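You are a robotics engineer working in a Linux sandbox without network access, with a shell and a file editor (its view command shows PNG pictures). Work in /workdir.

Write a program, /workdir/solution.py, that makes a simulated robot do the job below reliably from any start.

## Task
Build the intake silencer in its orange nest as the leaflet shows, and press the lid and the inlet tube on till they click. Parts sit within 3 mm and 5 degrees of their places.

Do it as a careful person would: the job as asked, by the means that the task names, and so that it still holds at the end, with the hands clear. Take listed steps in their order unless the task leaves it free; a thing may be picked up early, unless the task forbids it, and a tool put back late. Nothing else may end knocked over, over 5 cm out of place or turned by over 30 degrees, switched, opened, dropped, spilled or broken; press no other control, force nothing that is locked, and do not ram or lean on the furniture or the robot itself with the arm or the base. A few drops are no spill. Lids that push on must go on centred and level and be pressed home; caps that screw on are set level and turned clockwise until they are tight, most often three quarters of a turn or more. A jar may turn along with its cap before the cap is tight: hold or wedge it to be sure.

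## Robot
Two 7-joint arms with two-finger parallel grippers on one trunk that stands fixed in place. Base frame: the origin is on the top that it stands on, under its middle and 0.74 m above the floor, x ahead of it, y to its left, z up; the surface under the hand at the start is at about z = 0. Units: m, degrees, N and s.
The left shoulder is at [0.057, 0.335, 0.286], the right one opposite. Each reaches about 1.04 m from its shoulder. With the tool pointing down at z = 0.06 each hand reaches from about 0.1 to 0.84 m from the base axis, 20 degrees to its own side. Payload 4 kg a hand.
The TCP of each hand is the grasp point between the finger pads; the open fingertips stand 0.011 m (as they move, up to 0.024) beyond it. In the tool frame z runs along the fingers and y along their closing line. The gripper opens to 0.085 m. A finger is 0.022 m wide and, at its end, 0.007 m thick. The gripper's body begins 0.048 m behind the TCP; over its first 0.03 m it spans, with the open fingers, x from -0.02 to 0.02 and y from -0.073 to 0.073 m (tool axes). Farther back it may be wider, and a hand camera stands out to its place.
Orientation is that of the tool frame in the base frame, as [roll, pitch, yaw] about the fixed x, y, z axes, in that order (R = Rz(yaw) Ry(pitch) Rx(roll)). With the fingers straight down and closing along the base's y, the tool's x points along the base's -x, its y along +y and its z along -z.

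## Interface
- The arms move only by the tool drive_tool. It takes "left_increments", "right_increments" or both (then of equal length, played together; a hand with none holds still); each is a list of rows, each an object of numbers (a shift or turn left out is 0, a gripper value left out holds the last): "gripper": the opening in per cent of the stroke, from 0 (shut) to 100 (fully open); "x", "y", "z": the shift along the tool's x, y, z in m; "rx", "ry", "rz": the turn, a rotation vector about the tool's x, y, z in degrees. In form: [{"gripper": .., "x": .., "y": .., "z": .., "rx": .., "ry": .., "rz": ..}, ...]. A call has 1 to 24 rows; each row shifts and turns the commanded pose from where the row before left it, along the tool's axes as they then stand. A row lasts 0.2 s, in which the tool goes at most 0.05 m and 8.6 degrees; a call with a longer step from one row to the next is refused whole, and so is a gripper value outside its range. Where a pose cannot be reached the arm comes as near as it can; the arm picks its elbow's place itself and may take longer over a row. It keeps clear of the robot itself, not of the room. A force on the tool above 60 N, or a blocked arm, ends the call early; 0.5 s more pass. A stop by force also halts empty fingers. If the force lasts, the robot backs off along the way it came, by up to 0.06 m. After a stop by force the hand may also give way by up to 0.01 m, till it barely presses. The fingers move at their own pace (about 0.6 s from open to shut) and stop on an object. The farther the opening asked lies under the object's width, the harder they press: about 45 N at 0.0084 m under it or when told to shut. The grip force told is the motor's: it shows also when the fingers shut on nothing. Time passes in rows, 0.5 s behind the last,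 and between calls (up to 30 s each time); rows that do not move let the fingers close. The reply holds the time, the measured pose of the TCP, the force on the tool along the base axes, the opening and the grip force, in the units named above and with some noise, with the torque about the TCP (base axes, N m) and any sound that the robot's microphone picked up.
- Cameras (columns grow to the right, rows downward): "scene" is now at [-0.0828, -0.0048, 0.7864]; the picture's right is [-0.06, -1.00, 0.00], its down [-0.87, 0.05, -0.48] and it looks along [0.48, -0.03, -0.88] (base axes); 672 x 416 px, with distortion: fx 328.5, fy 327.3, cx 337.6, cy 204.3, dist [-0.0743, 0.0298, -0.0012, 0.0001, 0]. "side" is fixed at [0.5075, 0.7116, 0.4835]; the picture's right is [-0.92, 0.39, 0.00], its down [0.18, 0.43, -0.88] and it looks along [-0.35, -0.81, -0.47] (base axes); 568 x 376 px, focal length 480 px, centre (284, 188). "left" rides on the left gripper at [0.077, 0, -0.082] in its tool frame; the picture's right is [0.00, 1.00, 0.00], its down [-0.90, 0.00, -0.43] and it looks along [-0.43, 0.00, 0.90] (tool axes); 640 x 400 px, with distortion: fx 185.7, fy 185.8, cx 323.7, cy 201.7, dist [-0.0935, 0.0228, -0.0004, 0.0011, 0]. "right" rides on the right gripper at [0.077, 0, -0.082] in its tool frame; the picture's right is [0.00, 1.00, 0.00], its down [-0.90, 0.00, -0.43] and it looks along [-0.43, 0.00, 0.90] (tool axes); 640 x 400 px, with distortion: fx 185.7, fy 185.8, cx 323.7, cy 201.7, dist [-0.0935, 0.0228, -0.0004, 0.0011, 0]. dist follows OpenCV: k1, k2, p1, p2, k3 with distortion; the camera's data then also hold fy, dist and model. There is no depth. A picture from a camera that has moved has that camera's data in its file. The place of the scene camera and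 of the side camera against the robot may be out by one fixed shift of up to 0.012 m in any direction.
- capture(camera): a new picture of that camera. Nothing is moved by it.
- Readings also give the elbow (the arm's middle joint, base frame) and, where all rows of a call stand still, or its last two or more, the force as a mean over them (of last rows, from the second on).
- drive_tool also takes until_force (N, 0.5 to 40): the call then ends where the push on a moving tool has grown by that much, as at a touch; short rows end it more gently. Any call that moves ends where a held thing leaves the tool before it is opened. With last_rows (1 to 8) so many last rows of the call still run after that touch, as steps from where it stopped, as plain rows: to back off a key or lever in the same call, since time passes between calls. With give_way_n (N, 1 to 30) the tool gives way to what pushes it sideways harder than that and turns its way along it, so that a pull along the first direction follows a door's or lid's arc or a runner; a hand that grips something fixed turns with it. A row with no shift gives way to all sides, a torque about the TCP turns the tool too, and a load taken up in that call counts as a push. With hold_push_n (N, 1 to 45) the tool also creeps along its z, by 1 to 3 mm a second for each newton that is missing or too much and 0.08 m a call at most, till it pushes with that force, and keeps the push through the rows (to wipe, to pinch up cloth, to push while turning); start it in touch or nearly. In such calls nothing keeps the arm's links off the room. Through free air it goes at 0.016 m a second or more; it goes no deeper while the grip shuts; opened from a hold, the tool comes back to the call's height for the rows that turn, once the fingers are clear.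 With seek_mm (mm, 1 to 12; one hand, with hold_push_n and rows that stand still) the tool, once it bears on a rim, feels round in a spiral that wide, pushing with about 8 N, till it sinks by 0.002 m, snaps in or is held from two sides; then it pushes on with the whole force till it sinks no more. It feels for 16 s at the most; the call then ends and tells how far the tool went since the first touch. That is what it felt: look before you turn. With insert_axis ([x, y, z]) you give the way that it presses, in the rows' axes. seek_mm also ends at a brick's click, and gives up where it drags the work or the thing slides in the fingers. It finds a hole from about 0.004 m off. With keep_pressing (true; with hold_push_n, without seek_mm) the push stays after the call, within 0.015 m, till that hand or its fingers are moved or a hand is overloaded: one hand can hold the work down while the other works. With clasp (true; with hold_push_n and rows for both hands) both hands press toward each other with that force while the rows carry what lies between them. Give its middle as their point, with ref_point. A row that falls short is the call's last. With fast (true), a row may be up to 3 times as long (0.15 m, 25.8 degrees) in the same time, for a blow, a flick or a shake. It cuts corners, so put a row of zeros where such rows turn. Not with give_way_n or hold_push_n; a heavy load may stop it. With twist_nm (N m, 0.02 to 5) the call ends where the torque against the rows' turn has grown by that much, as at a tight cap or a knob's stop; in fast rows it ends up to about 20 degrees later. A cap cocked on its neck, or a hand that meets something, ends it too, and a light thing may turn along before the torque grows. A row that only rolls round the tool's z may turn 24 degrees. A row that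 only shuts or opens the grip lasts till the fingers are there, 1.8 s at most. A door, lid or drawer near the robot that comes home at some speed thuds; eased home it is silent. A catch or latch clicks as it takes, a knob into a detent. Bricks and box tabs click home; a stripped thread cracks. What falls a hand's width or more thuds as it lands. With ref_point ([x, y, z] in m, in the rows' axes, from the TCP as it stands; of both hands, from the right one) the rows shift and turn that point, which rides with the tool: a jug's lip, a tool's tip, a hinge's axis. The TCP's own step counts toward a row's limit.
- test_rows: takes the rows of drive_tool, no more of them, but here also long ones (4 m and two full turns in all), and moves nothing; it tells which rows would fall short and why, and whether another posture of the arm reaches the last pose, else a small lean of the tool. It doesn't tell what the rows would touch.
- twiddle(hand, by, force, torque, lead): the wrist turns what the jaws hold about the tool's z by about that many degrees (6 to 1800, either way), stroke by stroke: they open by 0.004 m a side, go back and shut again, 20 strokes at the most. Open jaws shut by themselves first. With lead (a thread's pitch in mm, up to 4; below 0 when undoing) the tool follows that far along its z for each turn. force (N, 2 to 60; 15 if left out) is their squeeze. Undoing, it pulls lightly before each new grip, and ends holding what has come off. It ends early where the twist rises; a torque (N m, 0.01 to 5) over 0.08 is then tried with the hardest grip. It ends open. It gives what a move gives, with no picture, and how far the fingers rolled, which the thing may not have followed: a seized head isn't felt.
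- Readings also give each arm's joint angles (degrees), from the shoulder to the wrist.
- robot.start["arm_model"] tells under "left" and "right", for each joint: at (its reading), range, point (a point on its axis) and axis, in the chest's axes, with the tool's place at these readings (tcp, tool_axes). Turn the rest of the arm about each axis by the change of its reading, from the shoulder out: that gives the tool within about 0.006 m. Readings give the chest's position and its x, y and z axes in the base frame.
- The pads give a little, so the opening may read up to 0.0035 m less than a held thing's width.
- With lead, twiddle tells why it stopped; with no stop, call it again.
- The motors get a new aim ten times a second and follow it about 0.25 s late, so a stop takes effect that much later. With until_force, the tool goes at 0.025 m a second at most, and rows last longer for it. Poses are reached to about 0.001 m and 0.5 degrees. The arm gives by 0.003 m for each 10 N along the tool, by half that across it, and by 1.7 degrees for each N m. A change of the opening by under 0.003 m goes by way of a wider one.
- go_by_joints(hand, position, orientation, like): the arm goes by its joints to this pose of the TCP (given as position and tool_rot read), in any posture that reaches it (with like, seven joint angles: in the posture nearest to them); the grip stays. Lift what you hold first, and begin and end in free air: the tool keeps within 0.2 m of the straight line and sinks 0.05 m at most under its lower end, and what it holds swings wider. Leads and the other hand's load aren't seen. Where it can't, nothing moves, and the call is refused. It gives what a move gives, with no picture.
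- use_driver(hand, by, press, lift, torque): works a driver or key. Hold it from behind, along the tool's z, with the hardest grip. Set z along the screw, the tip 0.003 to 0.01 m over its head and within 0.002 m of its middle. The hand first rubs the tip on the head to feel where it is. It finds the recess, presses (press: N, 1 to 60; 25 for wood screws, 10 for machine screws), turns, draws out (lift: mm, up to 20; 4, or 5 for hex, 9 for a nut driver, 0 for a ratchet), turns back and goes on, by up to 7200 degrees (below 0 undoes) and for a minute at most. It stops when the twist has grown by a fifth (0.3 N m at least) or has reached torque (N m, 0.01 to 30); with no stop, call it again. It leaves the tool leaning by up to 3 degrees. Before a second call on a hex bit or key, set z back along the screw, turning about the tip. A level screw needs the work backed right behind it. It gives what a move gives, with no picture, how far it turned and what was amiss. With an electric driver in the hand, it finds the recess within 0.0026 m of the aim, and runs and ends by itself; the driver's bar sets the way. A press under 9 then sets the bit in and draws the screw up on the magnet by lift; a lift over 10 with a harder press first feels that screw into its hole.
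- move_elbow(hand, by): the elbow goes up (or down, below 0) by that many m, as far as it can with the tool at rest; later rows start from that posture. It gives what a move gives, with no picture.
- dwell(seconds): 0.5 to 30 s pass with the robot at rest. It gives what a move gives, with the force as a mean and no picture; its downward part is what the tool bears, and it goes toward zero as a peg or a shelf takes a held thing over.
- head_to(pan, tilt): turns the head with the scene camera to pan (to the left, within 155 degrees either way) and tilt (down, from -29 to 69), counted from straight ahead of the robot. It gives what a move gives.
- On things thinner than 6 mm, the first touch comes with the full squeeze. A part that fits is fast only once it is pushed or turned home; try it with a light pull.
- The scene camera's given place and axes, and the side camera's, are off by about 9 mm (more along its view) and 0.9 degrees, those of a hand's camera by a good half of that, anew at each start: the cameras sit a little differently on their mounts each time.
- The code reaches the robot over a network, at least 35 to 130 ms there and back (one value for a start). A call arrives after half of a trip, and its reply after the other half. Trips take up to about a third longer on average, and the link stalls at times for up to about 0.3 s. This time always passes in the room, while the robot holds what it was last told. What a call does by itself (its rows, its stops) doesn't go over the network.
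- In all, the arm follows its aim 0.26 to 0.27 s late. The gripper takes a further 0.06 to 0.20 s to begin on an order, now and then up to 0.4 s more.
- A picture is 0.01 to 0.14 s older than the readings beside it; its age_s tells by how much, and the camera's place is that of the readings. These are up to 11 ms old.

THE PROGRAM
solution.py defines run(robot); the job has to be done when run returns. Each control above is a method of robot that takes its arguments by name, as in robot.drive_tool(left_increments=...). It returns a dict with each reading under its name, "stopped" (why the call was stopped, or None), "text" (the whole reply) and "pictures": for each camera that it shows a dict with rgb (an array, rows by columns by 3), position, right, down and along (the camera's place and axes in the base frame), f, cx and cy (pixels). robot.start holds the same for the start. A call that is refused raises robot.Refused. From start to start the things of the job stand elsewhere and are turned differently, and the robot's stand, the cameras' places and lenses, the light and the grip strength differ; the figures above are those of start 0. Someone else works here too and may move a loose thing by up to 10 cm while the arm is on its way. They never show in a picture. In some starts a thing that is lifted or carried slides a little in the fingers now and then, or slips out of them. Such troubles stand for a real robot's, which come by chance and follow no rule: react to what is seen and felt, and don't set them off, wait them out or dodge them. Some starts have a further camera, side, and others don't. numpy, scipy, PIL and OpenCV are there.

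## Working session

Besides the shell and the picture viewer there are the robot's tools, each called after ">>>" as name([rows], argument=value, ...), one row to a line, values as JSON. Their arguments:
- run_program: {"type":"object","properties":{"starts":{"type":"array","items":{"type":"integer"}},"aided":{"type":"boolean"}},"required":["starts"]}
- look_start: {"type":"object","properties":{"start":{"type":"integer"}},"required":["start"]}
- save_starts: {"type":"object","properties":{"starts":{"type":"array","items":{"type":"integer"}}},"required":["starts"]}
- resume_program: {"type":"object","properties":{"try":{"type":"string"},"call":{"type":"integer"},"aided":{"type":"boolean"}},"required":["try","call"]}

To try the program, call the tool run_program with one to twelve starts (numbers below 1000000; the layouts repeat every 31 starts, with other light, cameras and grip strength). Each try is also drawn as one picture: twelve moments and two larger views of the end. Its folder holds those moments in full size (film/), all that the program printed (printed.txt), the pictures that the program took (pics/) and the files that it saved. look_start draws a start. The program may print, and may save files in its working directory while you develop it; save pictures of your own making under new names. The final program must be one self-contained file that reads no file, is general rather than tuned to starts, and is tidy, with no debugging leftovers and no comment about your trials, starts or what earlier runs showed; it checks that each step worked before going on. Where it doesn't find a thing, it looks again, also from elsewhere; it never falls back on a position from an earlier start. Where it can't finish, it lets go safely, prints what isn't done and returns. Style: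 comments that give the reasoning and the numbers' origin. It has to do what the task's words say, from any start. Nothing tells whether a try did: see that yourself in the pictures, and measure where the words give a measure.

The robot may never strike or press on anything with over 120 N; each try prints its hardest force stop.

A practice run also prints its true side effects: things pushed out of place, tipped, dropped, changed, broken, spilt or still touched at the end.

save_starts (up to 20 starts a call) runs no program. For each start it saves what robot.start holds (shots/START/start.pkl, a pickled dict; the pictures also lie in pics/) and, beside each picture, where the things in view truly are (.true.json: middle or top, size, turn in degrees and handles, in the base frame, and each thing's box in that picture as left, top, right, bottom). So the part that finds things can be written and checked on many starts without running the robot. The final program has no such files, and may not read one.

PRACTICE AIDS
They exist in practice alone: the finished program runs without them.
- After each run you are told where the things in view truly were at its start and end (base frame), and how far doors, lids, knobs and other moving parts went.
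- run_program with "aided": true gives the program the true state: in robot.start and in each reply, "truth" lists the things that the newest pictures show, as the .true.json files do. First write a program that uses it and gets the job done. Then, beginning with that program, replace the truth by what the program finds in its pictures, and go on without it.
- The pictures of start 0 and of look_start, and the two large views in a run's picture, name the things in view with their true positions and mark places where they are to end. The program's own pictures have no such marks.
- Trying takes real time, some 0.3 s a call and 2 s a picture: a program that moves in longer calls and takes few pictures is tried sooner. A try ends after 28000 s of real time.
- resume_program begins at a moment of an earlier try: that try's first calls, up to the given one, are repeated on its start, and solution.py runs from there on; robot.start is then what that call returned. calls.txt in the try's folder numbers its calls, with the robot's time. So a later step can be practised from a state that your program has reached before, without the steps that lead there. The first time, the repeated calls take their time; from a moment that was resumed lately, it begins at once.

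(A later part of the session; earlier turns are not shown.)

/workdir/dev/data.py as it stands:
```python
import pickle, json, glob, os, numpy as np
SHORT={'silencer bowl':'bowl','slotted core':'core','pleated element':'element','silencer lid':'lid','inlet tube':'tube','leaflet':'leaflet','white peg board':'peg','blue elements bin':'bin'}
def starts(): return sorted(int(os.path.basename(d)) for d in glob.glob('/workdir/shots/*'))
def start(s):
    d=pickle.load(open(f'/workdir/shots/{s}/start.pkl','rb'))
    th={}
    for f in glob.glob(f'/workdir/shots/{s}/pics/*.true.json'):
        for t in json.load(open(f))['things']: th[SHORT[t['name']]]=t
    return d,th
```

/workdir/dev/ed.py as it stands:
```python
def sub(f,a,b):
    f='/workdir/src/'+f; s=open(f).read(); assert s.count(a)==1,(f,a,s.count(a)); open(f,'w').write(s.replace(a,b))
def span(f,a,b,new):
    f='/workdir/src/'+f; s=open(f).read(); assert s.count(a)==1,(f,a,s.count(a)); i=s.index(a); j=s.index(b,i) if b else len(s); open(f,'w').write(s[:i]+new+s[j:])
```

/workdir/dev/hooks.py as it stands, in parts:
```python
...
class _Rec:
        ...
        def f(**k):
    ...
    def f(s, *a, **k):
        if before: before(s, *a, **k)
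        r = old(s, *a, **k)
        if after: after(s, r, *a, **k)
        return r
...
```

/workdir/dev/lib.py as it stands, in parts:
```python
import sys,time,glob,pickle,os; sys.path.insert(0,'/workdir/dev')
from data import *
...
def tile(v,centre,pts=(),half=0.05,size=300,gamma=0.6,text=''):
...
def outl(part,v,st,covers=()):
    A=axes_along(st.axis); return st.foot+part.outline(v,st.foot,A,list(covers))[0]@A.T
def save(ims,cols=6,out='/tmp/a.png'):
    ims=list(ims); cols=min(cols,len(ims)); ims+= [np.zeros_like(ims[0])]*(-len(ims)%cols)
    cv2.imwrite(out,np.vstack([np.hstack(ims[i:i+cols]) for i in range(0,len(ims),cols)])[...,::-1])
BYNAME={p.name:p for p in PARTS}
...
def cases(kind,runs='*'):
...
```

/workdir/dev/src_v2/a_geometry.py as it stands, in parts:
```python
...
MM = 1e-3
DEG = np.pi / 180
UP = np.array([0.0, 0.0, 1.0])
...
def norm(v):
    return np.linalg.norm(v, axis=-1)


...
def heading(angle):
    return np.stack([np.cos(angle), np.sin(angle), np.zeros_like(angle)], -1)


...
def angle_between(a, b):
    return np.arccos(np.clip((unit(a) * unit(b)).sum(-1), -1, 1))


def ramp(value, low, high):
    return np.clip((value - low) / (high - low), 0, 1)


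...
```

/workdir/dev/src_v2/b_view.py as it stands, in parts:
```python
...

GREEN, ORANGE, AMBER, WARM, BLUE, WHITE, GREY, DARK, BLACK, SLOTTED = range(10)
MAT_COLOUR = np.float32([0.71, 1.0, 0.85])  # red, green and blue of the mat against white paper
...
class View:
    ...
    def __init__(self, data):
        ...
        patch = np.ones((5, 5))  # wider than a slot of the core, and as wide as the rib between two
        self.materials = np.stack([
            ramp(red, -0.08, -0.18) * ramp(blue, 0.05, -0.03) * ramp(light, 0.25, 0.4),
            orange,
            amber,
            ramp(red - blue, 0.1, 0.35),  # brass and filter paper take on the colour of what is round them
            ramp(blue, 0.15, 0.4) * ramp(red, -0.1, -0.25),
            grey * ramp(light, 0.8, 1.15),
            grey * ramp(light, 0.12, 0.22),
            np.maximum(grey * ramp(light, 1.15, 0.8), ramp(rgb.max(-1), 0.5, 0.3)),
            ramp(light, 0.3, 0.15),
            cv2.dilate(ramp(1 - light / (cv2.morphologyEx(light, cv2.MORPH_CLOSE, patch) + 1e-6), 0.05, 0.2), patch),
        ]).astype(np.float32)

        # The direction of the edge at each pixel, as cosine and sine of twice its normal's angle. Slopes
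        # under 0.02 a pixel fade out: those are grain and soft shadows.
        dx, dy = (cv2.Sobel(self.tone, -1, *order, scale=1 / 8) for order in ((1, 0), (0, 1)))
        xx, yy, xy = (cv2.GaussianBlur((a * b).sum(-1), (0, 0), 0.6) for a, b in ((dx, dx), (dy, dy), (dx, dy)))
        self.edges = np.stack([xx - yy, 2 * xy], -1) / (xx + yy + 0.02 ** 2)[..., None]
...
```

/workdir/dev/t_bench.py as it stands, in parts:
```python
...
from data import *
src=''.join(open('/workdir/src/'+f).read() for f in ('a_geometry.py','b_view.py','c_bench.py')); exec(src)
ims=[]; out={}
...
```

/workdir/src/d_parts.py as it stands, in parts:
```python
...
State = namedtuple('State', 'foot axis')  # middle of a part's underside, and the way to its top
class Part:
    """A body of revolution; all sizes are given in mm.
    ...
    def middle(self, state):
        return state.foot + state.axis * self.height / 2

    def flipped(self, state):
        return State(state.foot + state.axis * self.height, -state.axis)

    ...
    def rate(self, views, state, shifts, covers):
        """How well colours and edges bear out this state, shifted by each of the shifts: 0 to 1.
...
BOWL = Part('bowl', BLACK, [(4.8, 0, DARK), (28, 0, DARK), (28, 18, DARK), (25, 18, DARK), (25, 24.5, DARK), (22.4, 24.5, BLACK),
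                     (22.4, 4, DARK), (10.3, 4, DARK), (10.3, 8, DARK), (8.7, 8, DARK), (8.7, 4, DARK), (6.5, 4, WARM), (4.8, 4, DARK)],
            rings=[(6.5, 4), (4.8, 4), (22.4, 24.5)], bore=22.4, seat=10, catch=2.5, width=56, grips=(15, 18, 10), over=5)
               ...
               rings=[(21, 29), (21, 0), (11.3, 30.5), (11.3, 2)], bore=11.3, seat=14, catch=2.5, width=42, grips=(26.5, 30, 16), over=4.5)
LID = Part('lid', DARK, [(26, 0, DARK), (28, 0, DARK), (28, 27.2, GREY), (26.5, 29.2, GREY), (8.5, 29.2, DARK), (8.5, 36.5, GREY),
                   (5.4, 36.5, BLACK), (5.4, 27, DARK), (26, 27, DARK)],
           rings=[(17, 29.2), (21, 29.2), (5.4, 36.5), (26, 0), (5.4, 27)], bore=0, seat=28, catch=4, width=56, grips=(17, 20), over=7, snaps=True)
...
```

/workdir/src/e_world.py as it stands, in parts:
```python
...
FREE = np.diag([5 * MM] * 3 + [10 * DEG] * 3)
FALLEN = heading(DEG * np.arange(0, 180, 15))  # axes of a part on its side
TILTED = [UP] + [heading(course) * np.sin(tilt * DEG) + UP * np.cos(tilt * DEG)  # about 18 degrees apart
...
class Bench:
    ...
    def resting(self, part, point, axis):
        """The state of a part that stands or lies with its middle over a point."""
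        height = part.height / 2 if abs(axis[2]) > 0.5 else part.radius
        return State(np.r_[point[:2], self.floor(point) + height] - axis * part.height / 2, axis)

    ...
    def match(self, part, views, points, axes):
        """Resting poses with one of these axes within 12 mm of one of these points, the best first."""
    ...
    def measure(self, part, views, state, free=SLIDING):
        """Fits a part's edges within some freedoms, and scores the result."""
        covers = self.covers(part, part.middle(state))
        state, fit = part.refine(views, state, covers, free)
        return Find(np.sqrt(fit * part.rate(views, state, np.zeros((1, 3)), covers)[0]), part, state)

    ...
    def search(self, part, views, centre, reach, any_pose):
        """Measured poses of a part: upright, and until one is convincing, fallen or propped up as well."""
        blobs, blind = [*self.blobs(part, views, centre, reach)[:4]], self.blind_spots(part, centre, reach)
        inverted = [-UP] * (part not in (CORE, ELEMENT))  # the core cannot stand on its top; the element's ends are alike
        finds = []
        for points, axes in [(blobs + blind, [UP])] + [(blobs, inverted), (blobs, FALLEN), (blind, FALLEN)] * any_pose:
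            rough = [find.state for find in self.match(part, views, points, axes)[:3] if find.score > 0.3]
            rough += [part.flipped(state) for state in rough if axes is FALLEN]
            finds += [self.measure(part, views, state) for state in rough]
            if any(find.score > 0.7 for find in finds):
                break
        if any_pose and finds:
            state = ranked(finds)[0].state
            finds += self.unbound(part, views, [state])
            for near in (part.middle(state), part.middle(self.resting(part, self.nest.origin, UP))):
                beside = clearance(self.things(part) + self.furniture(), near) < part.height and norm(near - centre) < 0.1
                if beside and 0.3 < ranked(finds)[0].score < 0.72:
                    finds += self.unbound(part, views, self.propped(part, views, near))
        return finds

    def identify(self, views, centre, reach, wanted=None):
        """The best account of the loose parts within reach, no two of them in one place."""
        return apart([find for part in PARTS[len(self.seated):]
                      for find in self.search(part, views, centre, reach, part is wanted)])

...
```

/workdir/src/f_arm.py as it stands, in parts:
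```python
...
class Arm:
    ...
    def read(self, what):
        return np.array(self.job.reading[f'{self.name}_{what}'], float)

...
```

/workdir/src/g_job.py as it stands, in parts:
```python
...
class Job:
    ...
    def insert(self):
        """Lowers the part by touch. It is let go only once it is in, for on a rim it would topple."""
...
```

```bash
cd /workdir; grep -v '^$' runs/016_start27/printed.txt | grep -v '^   #' | cut -c1-200 | tail -48
```

```text
#213 identify lid [263.0, 263.0, 36.0] | lid at [278.0, 299.0, 18.0] tilt 180 err [-0.5, 0.8, -0.7] t180 s0.64
#219 identify lid [278.0, 299.0, 18.0] | lid at [279.0, 299.0, 18.0] tilt 180 err [-0.1, 0.9, -0.8] t180 s0.63
#220 PICK left lid at [279.0, 299.0, 18.0] tilt 180 err [-0.1, 0.9, -0.8] t180 yaw/lean [150.0, -20.0] RELAY 20.0
#222 hover s0.70 [-0.3, 0.3, 0.0]
#239 identify lid [321.0, 241.0, 28.0] | lid at [319.0, 249.0, 28.0] tilt 90 err [-1.5, 7.1, 0.0] t90 s0.60
#240 PICK right lid at [319.0, 249.0, 28.0] tilt 90 err [-1.5, 7.1, 0.0] t90 yaw/lean [-75.0, 20.0] RELAY 20.0
#242 hover s0.46 [0.2, 0.7, 0.0]
#258 identify lid [320.0, 210.0, 29.0] | lid at [322.0, 211.0, 28.0] tilt 90 err [5.0, 7.5, 0.0] t90 s0.57
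#259 PICK left lid at [322.0, 211.0, 28.0] tilt 90 err [5.0, 7.5, 0.0] t90 yaw/lean [60.0, 65.0] direct 20.0
#261 hover s0.38 [-0.9, 0.5, 0.0]
trouble: the lid is no longer where it was
#269 identify lid [322.0, 211.0, 28.0] | lid at [322.0, 212.0, 28.0] tilt 90 err [4.8, 7.5, 0.0] t90 s0.58
#270 PICK left lid at [322.0, 212.0, 28.0] tilt 90 err [4.8, 7.5, 0.0] t90 yaw/lean [60.0, 65.0] direct 20.0
#272 hover s0.35 [-0.2, 0.3, 0.0]
trouble: the lid is no longer where it was
#280 identify lid [322.0, 212.0, 28.0] | lid at [322.0, 212.0, 28.0] tilt 90 err [4.8, 7.9, 0.0] t90 s0.44
#283 head tube at [459.0, -81.0, 23.0] tilt 0 err [0.8, 0.7, 0.0] t0 s0.79; lid at [309.0, 51.0, 46.0] tilt 0 err [-8.2, -153.3, 18.2] t90 s0.51
#290 identify lid [329.0, 215.0, 18.0] | lid at [322.0, 212.0, 28.0] tilt 90 err [4.6, 7.9, 0.0] t90 s0.39
trouble: no way for the left arm
#304 identify lid [747.0, -175.0, 18.0] | lid at [764.0, -62.0, 28.0] tilt 90 err [447.2, -265.8, 0.0] t90 s0.20
#308 head tube at [462.0, -84.0, 23.0] tilt 0 err [4.2, -2.1, 0.0] t0 s0.80; lid at [314.0, 48.0, 46.0] tilt 0 err [-2.8, -156.1, 18.2] t90 s0.50
#314 identify lid [730.0, -174.0, 18.0] | 
trouble: no way for the right arm
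#323 identify lid [730.0, 376.0, 18.0] | 
#327 head tube at [455.0, -71.0, 23.0] tilt 0 err [-3.2, 10.7, 0.0] t0 s0.81; lid at [305.0, 59.0, 46.0] tilt 0 err [-12.2, -145.3, 18.2] t90 s0.49
#329 head tube at [455.0, -79.0, 23.0] tilt 0 err [-3.2, 2.7, 0.0] t0 s0.79; lid at [309.0, 53.0, 46.0] tilt 0 err [-8.2, -151.3, 18.2] t90 s0.50
#331 head tube at [457.0, -79.0, 23.0] tilt 0 err [-1.2, 2.7, 0.0] t0 s0.78; lid at [307.0, 53.0, 46.0] tilt 0 err [-10.2, -151.3, 18.2] t90 s0.50
#338 identify lid [321.0, 51.0, 25.0] | lid at [331.0, 42.0, 41.0] tilt 42 err [13.5, -162.2, 12.6] t90 s0.34
#345 identify lid [371.0, -139.0, 25.0] | tube at [459.0, -80.0, 23.0] tilt 0 err [0.6, 1.5, 0.0] t0 s0.75
#352 identify lid [481.0, 51.0, 20.0] | tube at [458.0, -82.0, 23.0] tilt 0 err [0.2, -0.5, 0.0] t0 s0.53
#359 identify lid [401.0, 189.0, 20.0] | lid at [319.0, 209.0, 28.0] tilt 90 err [1.8, 5.3, 0.0] t90 s0.32
#368 identify lid [241.0, 189.0, 20.0] | lid at [322.0, 211.0, 28.0] tilt 90 err [4.7, 6.6, 0.0] t90 s0.50
#375 identify lid [161.0, 51.0, 20.0] | 
#382 identify lid [241.0, -88.0, 20.0] | 
#389 identify lid [401.0, -88.0, 20.0] | tube at [458.0, -82.0, 23.0] tilt 0 err [0.5, -0.1, 0.0] t0 s0.83
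#398 identify lid [481.0, 328.0, 20.0] | 
#405 identify lid [321.0, 371.0, 20.0] | 
#414 identify lid [161.0, 328.0, 20.0] | lid at [84.0, 316.0, 28.0] tilt 90 err [-233.2, 111.7, 0.0] t90 s0.26
#421 identify lid [44.0, 211.0, 20.0] | lid at [80.0, 310.0, 28.0] tilt 90 err [-237.0, 105.7, 0.0] t90 s0.44
#427 identify lid [1.0, 51.0, 20.0] | 
#438 identify lid [44.0, -109.0, 20.0] | 
#445 identify lid [161.0, -226.0, 20.0] | lid at [83.0, -313.0, 28.0] tilt 90 err [-233.6, -517.5, 0.0] t90 s0.25
#452 identify lid [321.0, -269.0, 20.0] | 
#461 identify lid [481.0, -226.0, 20.0] | lid at [392.0, -167.0, 40.0] tilt 90 err [75.2, -371.1, 12.0] t90 s0.32
stopped: Stuck('the lid was not found')
not done: lid, tube
END calls 464 pictures 110 cpu 249 sim [849.9]
.
```

```bash
cd /workdir; cat > /tmp/e.py <<'E'
import sys; sys.path.insert(0,'/workdir/dev')
from ed import *
sub('e_world.py',"FALLEN = heading(DEG * np.arange(0, 180, 15))","FALLEN = heading(DEG * np.arange(0, 360, 15))")
sub('e_world.py',"""            rough = [find.state for find in self.match(part, views, points, axes)[:3] if find.score > 0.3]
            rough += [part.flipped(state) for state in rough if axes is FALLEN]
            finds += [self.measure(part, views, state) for state in rough]
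""","""            rough = self.match(part, views, points, axes)[:5 if axes is FALLEN else 3]
            finds += [self.measure(part, views, find.state) for find in rough if find.score > 0.3]
""")
E
python3 /tmp/e.py; cat > /tmp/t.py <<'E'
exec(open('/workdir/dev/lib.py').read())
ims=[]
for run,ns in (('016_start33',(228,238,299)),('016_start27',(239,258,280,359))):
  for c,b,vs in cases('close',run):
    if c['n'] in ns:
        t=c['truth']['lid']; t0=time.process_time(); f=b.identify(vs,c['centre'],.13,LID).get(LID)
        print(c['tag'],f'{f.score:.2f}',np.round((LID.middle(f.state)-t['centre'])/MM,1),np.round(f.state.axis,2),round(time.process_time()-t0), b.measure(LID,vs,f.state).score, LID.rate(vs,f.state,np.zeros((1,3)),[]))
        for v in vs: ims.append(tile(v,LID.middle(f.state),[(outl(LID,v,f.state),(255,0,0))],0.045,text=c['tag']))
save(ims,5)
E
OMP_NUM_THREADS=1 python3 /tmp/t.py
```

```text
016:33#228 0.63 [-0.9  0.2 -1.3] [-0.28 -0.96  0.  ] 3 0.6888449872057588 [0.58394662]
016:33#238 0.60 [-0.9  0.  -1.3] [-0.28 -0.96  0.  ] 3 0.6615309132529386 [0.58239406]
016:33#299 0.60 [-1.4  0.4 -1.2] [-0.28 -0.96  0.01] 3 0.657952335772863 [0.59387531]
016:27#239 0.60 [-1.5  7.1  0. ] [-0.26  0.97  0.  ] 3 0.5980298273106534 [0.59807637]
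016:27#258 0.57 [5.  7.5 0. ] [0.5  0.87 0.  ] 3 0.5705232580290573 [0.53099822]
016:27#280 0.53 [0.2 1.  0. ] [-0.49 -0.87  0.  ] 3 0.5290613004017144 [0.52012196]
016:27#359 0.66 [0.1 1.1 0. ] [-0.48 -0.88  0.  ] 3 0.6572931134389783 [0.61570394]
```

View /tmp/a.png

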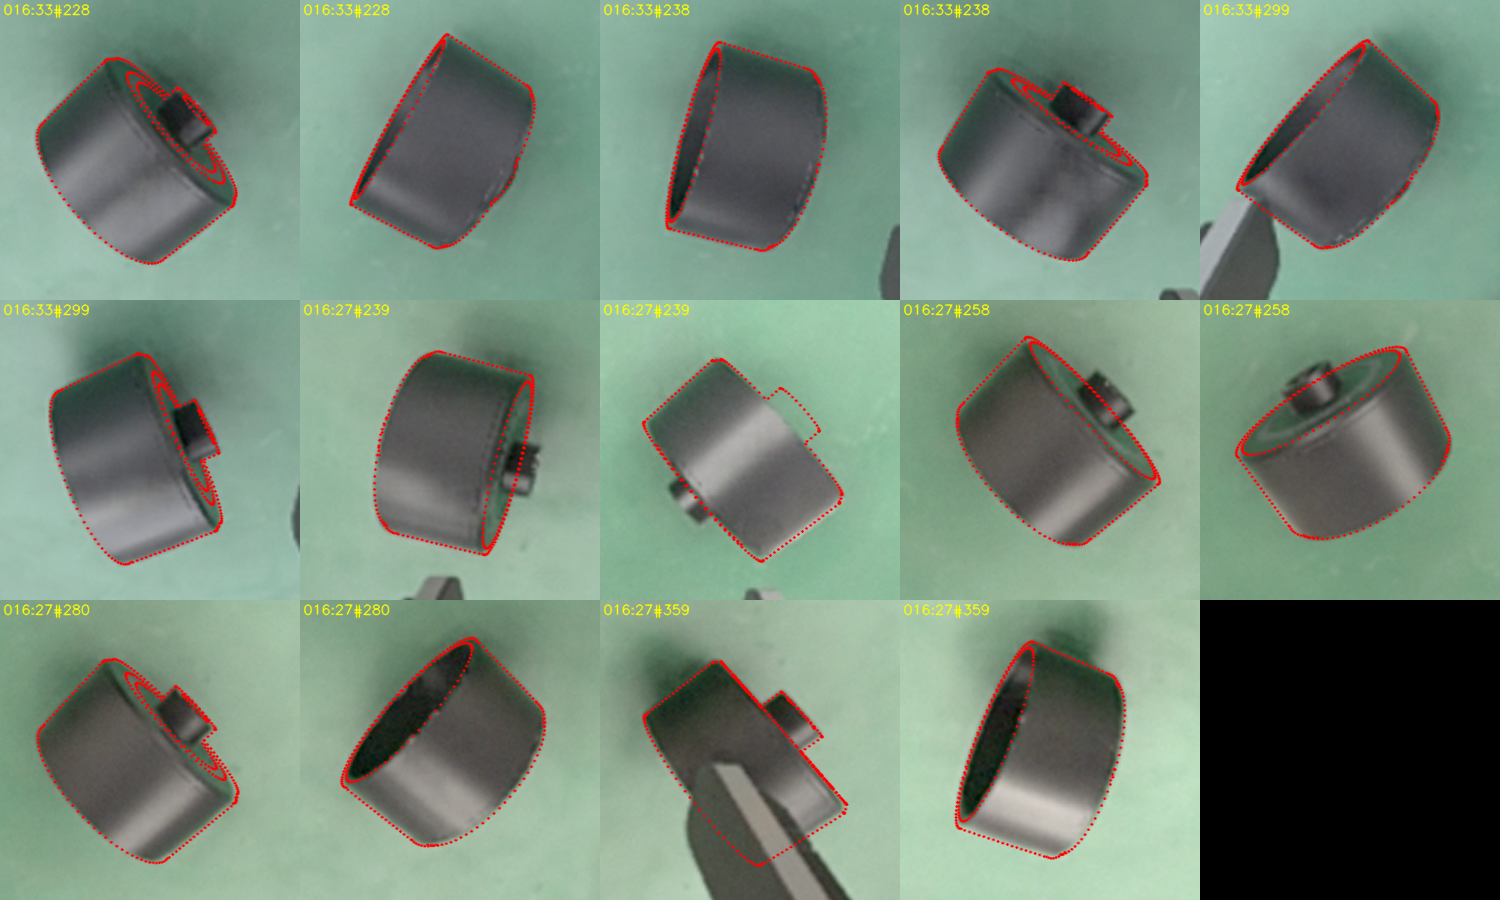

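```bash
cd /workdir; cat > /tmp/t.py <<'E'
exec(open('/workdir/dev/lib.py').read())
def mklid(top,collar):
    return Part('lid', DARK, [(26, 0, DARK), (28, 0, DARK), (28, 27.2, top), (26.5, 29.2, top), (8.5, 29.2, collar), (8.5, 36.5, top),
                   (5.4, 36.5, BLACK), (5.4, 27, DARK), (26, 27, DARK)],
           rings=[(17, 29.2), (21, 29.2), (5.4, 36.5), (26, 0), (5.4, 27)], bore=0, seat=28, catch=4, width=56, grips=(17, 20), over=7, snaps=True)
variants={'old':mklid(GREY,DARK),'gloss':mklid(10,DARK),'gloss+black':mklid(10,BLACK),'gloss+own':mklid(10,11)}
def ext(v):
    rgb=v.tone**2-0.05; light=rgb.mean(-1)
    gloss=np.maximum(v.materials[GREY],ramp(light,0.12,0.22)*ramp(light,0.7,0.55))
    v.materials=np.concatenate([v.materials,gloss[None].astype(np.float32),v.materials[DARK][None]])
rows={'up':[],'lie':[],'inv':[]}
for c,b,vs in cases('close','01[4-6]*'):
    t=c['truth'].get('lid')
    if c.get('wanted')!='lid' or not t or norm((t['centre']-c['centre'])[:2])>0.09: continue
    kind='up' if t['tilt']<3 else 'inv' if t['tilt']>170 else 'lie' if abs(t['tilt']-90)<3 else None
    if not kind or (kind=='up' and len(rows['up'])>=14): continue
    for v in vs: ext(v)
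    L=variants['gloss+own']; p=np.array(t['centre'])
    axes=[UP] if kind=='up' else [-UP] if kind=='inv' else FALLEN
    fs=[b.measure(L,vs,f.state) for f in b.match(L,vs,[p],axes)[:4]]
    st=min(fs,key=lambda f:norm(L.middle(f.state)-p)-0.01*f.score).state
    fl=State(st.foot+st.axis*0.0292,-st.axis) if kind=='lie' else b.resting(L,p,-st.axis)
    b.states.pop(LID,None)
    r=[[b.measure(P,vs,s).score for s in (st,fl)] for P in variants.values()]
    bow=b.measure(BOWL,vs,b.resting(BOWL,p,UP)).score
    rows[kind].append(np.ravel(r)); print(c['tag'],kind,f'{norm(L.middle(st)-p)/MM:.1f}',np.round(r,2).tolist(),f'{bow:.2f}',flush=True)
for k,r in rows.items(): print(k,np.round(np.mean(r,0),2),np.round(np.min(r,0),2))
E
OMP_NUM_THREADS=1 python3 /tmp/t.py
```

```text
014:32#117 up 1.1 [[0.84, 0.36], [0.84, 0.36], [0.83, 0.36], [0.84, 0.35]] 0.26
014:36#140 up 1.2 [[0.78, 0.36], [0.79, 0.36], [0.78, 0.36], [0.79, 0.36]] 0.25
014:42#118 up 1.2 [[0.78, 0.31], [0.78, 0.31], [0.78, 0.31], [0.79, 0.3]] 0.27
014:45#116 up 1.0 [[0.76, 0.37], [0.76, 0.37], [0.76, 0.37], [0.76, 0.36]] 0.25
014:47#116 up 1.0 [[0.8, 0.31], [0.8, 0.31], [0.8, 0.31], [0.8, 0.3]] 0.28
014:55#160 up 0.9 [[0.84, 0.32], [0.85, 0.32], [0.84, 0.32], [0.85, 0.31]] 0.30
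014:56#148 up 1.2 [[0.79, 0.33], [0.79, 0.33], [0.78, 0.33], [0.79, 0.32]] 0.28
014:57#114 up 1.2 [[0.75, 0.34], [0.75, 0.34], [0.75, 0.34], [0.75, 0.34]] 0.27
014:57#131 up 0.8 [[0.78, 0.27], [0.78, 0.27], [0.78, 0.27], [0.79, 0.28]] 0.32
014:59#121 up 1.3 [[0.85, 0.33], [0.85, 0.33], [0.85, 0.33], [0.86, 0.33]] 0.26
014:61#127 up 0.8 [[0.7, 0.34], [0.7, 0.34], [0.7, 0.34], [0.7, 0.34]] 0.28
015:15#144 up 0.8 [[0.81, 0.37], [0.81, 0.37], [0.81, 0.37], [0.81, 0.36]] 0.30
015:22#177 up 0.9 [[0.68, 0.34], [0.68, 0.34], [0.68, 0.34], [0.69, 0.34]] 0.22
015:27#147 up 0.8 [[0.74, 0.34], [0.75, 0.34], [0.75, 0.34], [0.75, 0.33]] 0.22
015:27#168 inv 0.8 [[0.67, 0.31], [0.67, 0.31], [0.67, 0.31], [0.65, 0.32]] 0.31
015:27#178 inv 1.0 [[0.73, 0.31], [0.73, 0.31], [0.73, 0.31], [0.72, 0.32]] 0.29
015:27#196 lie 0.4 [[0.65, 0.52], [0.72, 0.55], [0.72, 0.48], [0.73, 0.52]] 0.13
015:27#213 lie 0.1 [[0.63, 0.41], [0.68, 0.45], [0.66, 0.49], [0.69, 0.46]] 0.11
015:27#229 inv 0.9 [[0.71, 0.33], [0.71, 0.33], [0.71, 0.32], [0.69, 0.34]] 0.31
015:27#239 inv 0.8 [[0.72, 0.33], [0.72, 0.34], [0.72, 0.34], [0.7, 0.35]] 0.27
015:27#353 inv 0.8 [[0.67, 0.3], [0.67, 0.31], [0.67, 0.3], [0.65, 0.32]] 0.31
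015:5#168 inv 1.1 [[0.67, 0.33], [0.67, 0.33], [0.67, 0.32], [0.65, 0.34]] 0.31
015:5#310 inv 0.8 [[0.57, 0.33], [0.57, 0.33], [0.57, 0.32], [0.56, 0.34]] 0.29
015:5#317 inv 1.6 [[0.59, 0.33], [0.59, 0.33], [0.59, 0.32], [0.57, 0.34]] 0.31
016:27#186 inv 0.9 [[0.75, 0.31], [0.75, 0.32], [0.75, 0.32], [0.73, 0.33]] 0.31
016:27#192 inv 0.9 [[0.71, 0.32], [0.71, 0.32], [0.71, 0.32], [0.7, 0.33]] 0.30
016:27#213 inv 1.2 [[0.64, 0.29], [0.64, 0.29], [0.64, 0.28], [0.62, 0.3]] 0.23
016:27#219 inv 1.2 [[0.64, 0.27], [0.64, 0.27], [0.64, 0.27], [0.63, 0.28]] 0.25
016:27#239 lie 0.5 [[0.55, 0.6], [0.63, 0.64], [0.64, 0.5], [0.64, 0.54]] 0.08
016:27#258 lie 1.2 [[0.56, 0.57], [0.66, 0.65], [0.67, 0.65], [0.67, 0.63]] 0.06
016:27#269 lie 0.9 [[0.57, 0.58], [0.66, 0.65], [0.68, 0.65], [0.67, 0.64]] 0.07
016:27#280 lie 1.0 [[0.53, 0.44], [0.64, 0.49], [0.65, 0.5], [0.65, 0.5]] 0.16
016:27#290 lie 1.3 [[0.61, 0.39], [0.64, 0.44], [0.64, 0.51], [0.65, 0.46]] 0.13
016:27#359 lie 1.1 [[0.67, 0.5], [0.72, 0.54], [0.73, 0.53], [0.74, 0.54]] 0.16
016:27#368 lie 0.7 [[0.62, 0.5], [0.7, 0.54], [0.71, 0.43], [0.71, 0.44]] 0.10
016:33#204 inv 0.9 [[0.6, 0.31], [0.6, 0.32], [0.6, 0.31], [0.59, 0.33]] 0.27
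016:33#210 inv 0.9 [[0.54, 0.27], [0.54, 0.27], [0.54, 0.27], [0.53, 0.28]] 0.26
016:33#228 lie 0.5 [[0.63, 0.55], [0.7, 0.56], [0.73, 0.47], [0.72, 0.53]] 0.12
016:33#238 lie 0.3 [[0.56, 0.49], [0.63, 0.51], [0.66, 0.5], [0.64, 0.5]] 0.12
016:33#299 lie 0.9 [[0.58, 0.51], [0.66, 0.52], [0.68, 0.51], [0.67, 0.51]] 0.11
up [0.78 0.33 0.78 0.33 0.78 0.33 0.78 0.33] [0.68 0.27 0.68 0.27 0.68 0.27 0.69 0.28]
lie [0.59 0.5  0.67 0.55 0.68 0.52 0.68 0.52] [0.53 0.39 0.63 0.44 0.64 0.43 0.64 0.44]
inv [0.66 0.31 0.66 0.31 0.66 0.31 0.64 0.32] [0.54 0.27 0.54 0.27 0.54 0.27 0.53 0.28]
```

```bash
cd /workdir; cat > /tmp/e.py <<'E'
import sys; sys.path.insert(0,'/workdir/dev')
from ed import *
sub('b_view.py',"GREEN, ORANGE, AMBER, WARM, BLUE, WHITE, GREY, DARK, BLACK, SLOTTED = range(10)","GREEN, ORANGE, AMBER, WARM, BLUE, WHITE, GREY, GLOSSY, DARK, BLACK, SLOTTED = range(11)")
sub('b_view.py',"""            grey * ramp(light, 0.12, 0.22),
""","""            grey * ramp(light, 0.12, 0.22),
            np.maximum(grey, ramp(light, 0.7, 0.55)) * ramp(light, 0.12, 0.22),  # grey, or mirroring the mat
""")
sub('d_parts.py',"(28, 27.2, GREY), (26.5, 29.2, GREY), (8.5, 29.2, DARK), (8.5, 36.5, GREY),","(28, 27.2, GLOSSY), (26.5, 29.2, GLOSSY), (8.5, 29.2, BLACK), (8.5, 36.5, GLOSSY),")
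E
python3 /tmp/e.py
cat > /tmp/t.py <<'E'
exec(open('/workdir/dev/lib.py').read())
half=int(sys.argv[1]); n=0
for c,b,vs in cases('close','01[4-6]*'):
    w=c.get('wanted'); t=c['truth'].get(w)
    if not t or norm((t['centre']-c['centre'])[:2])<0.16: continue
    n+=1
    if n%2!=half or n>260: continue
    p=BYNAME[w]; t0=time.process_time(); f=b.identify(vs,c['centre'],.13,p).get(p)
    if f and f.score>0.36: print(c['tag'],w,f's{f.score:.2f} tilt {angle_between(f.state.axis,UP)/DEG:.0f} at {np.round(p.middle(f.state)/MM)} nest {np.round((p.middle(f.state)-b.nest.origin)/MM)} err {np.round((p.middle(f.state)-t["centre"])/MM)}',f'{time.process_time()-t0:.0f}s',flush=True)
print(n)
E
export OMP_NUM_THREADS=1; (timeout 560 python3 /tmp/t.py 0 > /tmp/o0 2>&1 & timeout 560 python3 /tmp/t.py 1 > /tmp/o1 2>&1; wait); cat /tmp/o0 /tmp/o1 | sort
```

```text
015:10#190 core s0.37 tilt 0 at [  13. -347.   18.] nest [-307. -247.   18.] err [-302. -260.  -18.] 4s
015:10#196 core s0.36 tilt 0 at [  22. -305.   18.] nest [-299. -205.   18.] err [-293. -218.  -18.] 4s
015:18#123 core s0.38 tilt 0 at [ 22. 353.  18.] nest [-298.  303.   18.] err [-313.  305.  -19.] 4s
015:20#134 core s0.37 tilt 0 at [ 26. 365.  18.] nest [-294.  365.   18.] err [-300.  371.  -12.] 4s
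015:21#137 core s0.53 tilt 90 at [642. 203.   8.] nest [322. 253.   8.] err [328. 259. -22.] 2s
015:21#171 core s0.47 tilt 0 at [ 372. -211.   30.] nest [  53. -160.   30.] err [  58. -155.    0.] 22s
015:21#203 core s0.39 tilt 90 at [367. -23.  18.] nest [47. 28. 18.] err [ 53.  33. -12.] 5s
015:21#210 core s0.64 tilt 90 at [265. -37.  18.] nest [-54.  14.  18.] err [-49.  19. -12.] 7s
015:21#311 core s0.52 tilt 90 at [635. 198.   8.] nest [314. 248.   8.] err [321. 254. -22.] 2s
015:21#322 core s0.51 tilt 25 at [ 364. -215.   30.] nest [  44. -165.   30.] err [  50. -159.   -0.] 23s
015:21#333 core s0.40 tilt 0 at [ 372. -210.   30.] nest [  52. -159.   30.] err [  58. -154.    0.] 21s
015:21#366 core s0.44 tilt 90 at [365. -18.  18.] nest [45. 33. 18.] err [ 51.  38. -12.] 5s
015:21#373 core s0.46 tilt 90 at [304.  -4.  18.] nest [-16.  46.  18.] err [-10.  52. -12.] 7s
015:21#380 core s0.43 tilt 87 at [273. -38.  16.] nest [-47.  13.  16.] err [-41.  18. -14.] 6s
015:27#294 lid s0.39 tilt 90 at [ 87. 322.  28.] nest [-234.  272.   28.] err [-113.  119.    9.] 9s
016:33#265 lid s0.43 tilt 14 at [555.  32.  33.] nest [ 5.  3. 33.] err [ -37. -152.    5.] 57s
016:33#278 lid s0.41 tilt 12 at [551.  32.  33.] nest [ 1.  2. 33.] err [ -41. -152.    5.] 57s
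144
144
```

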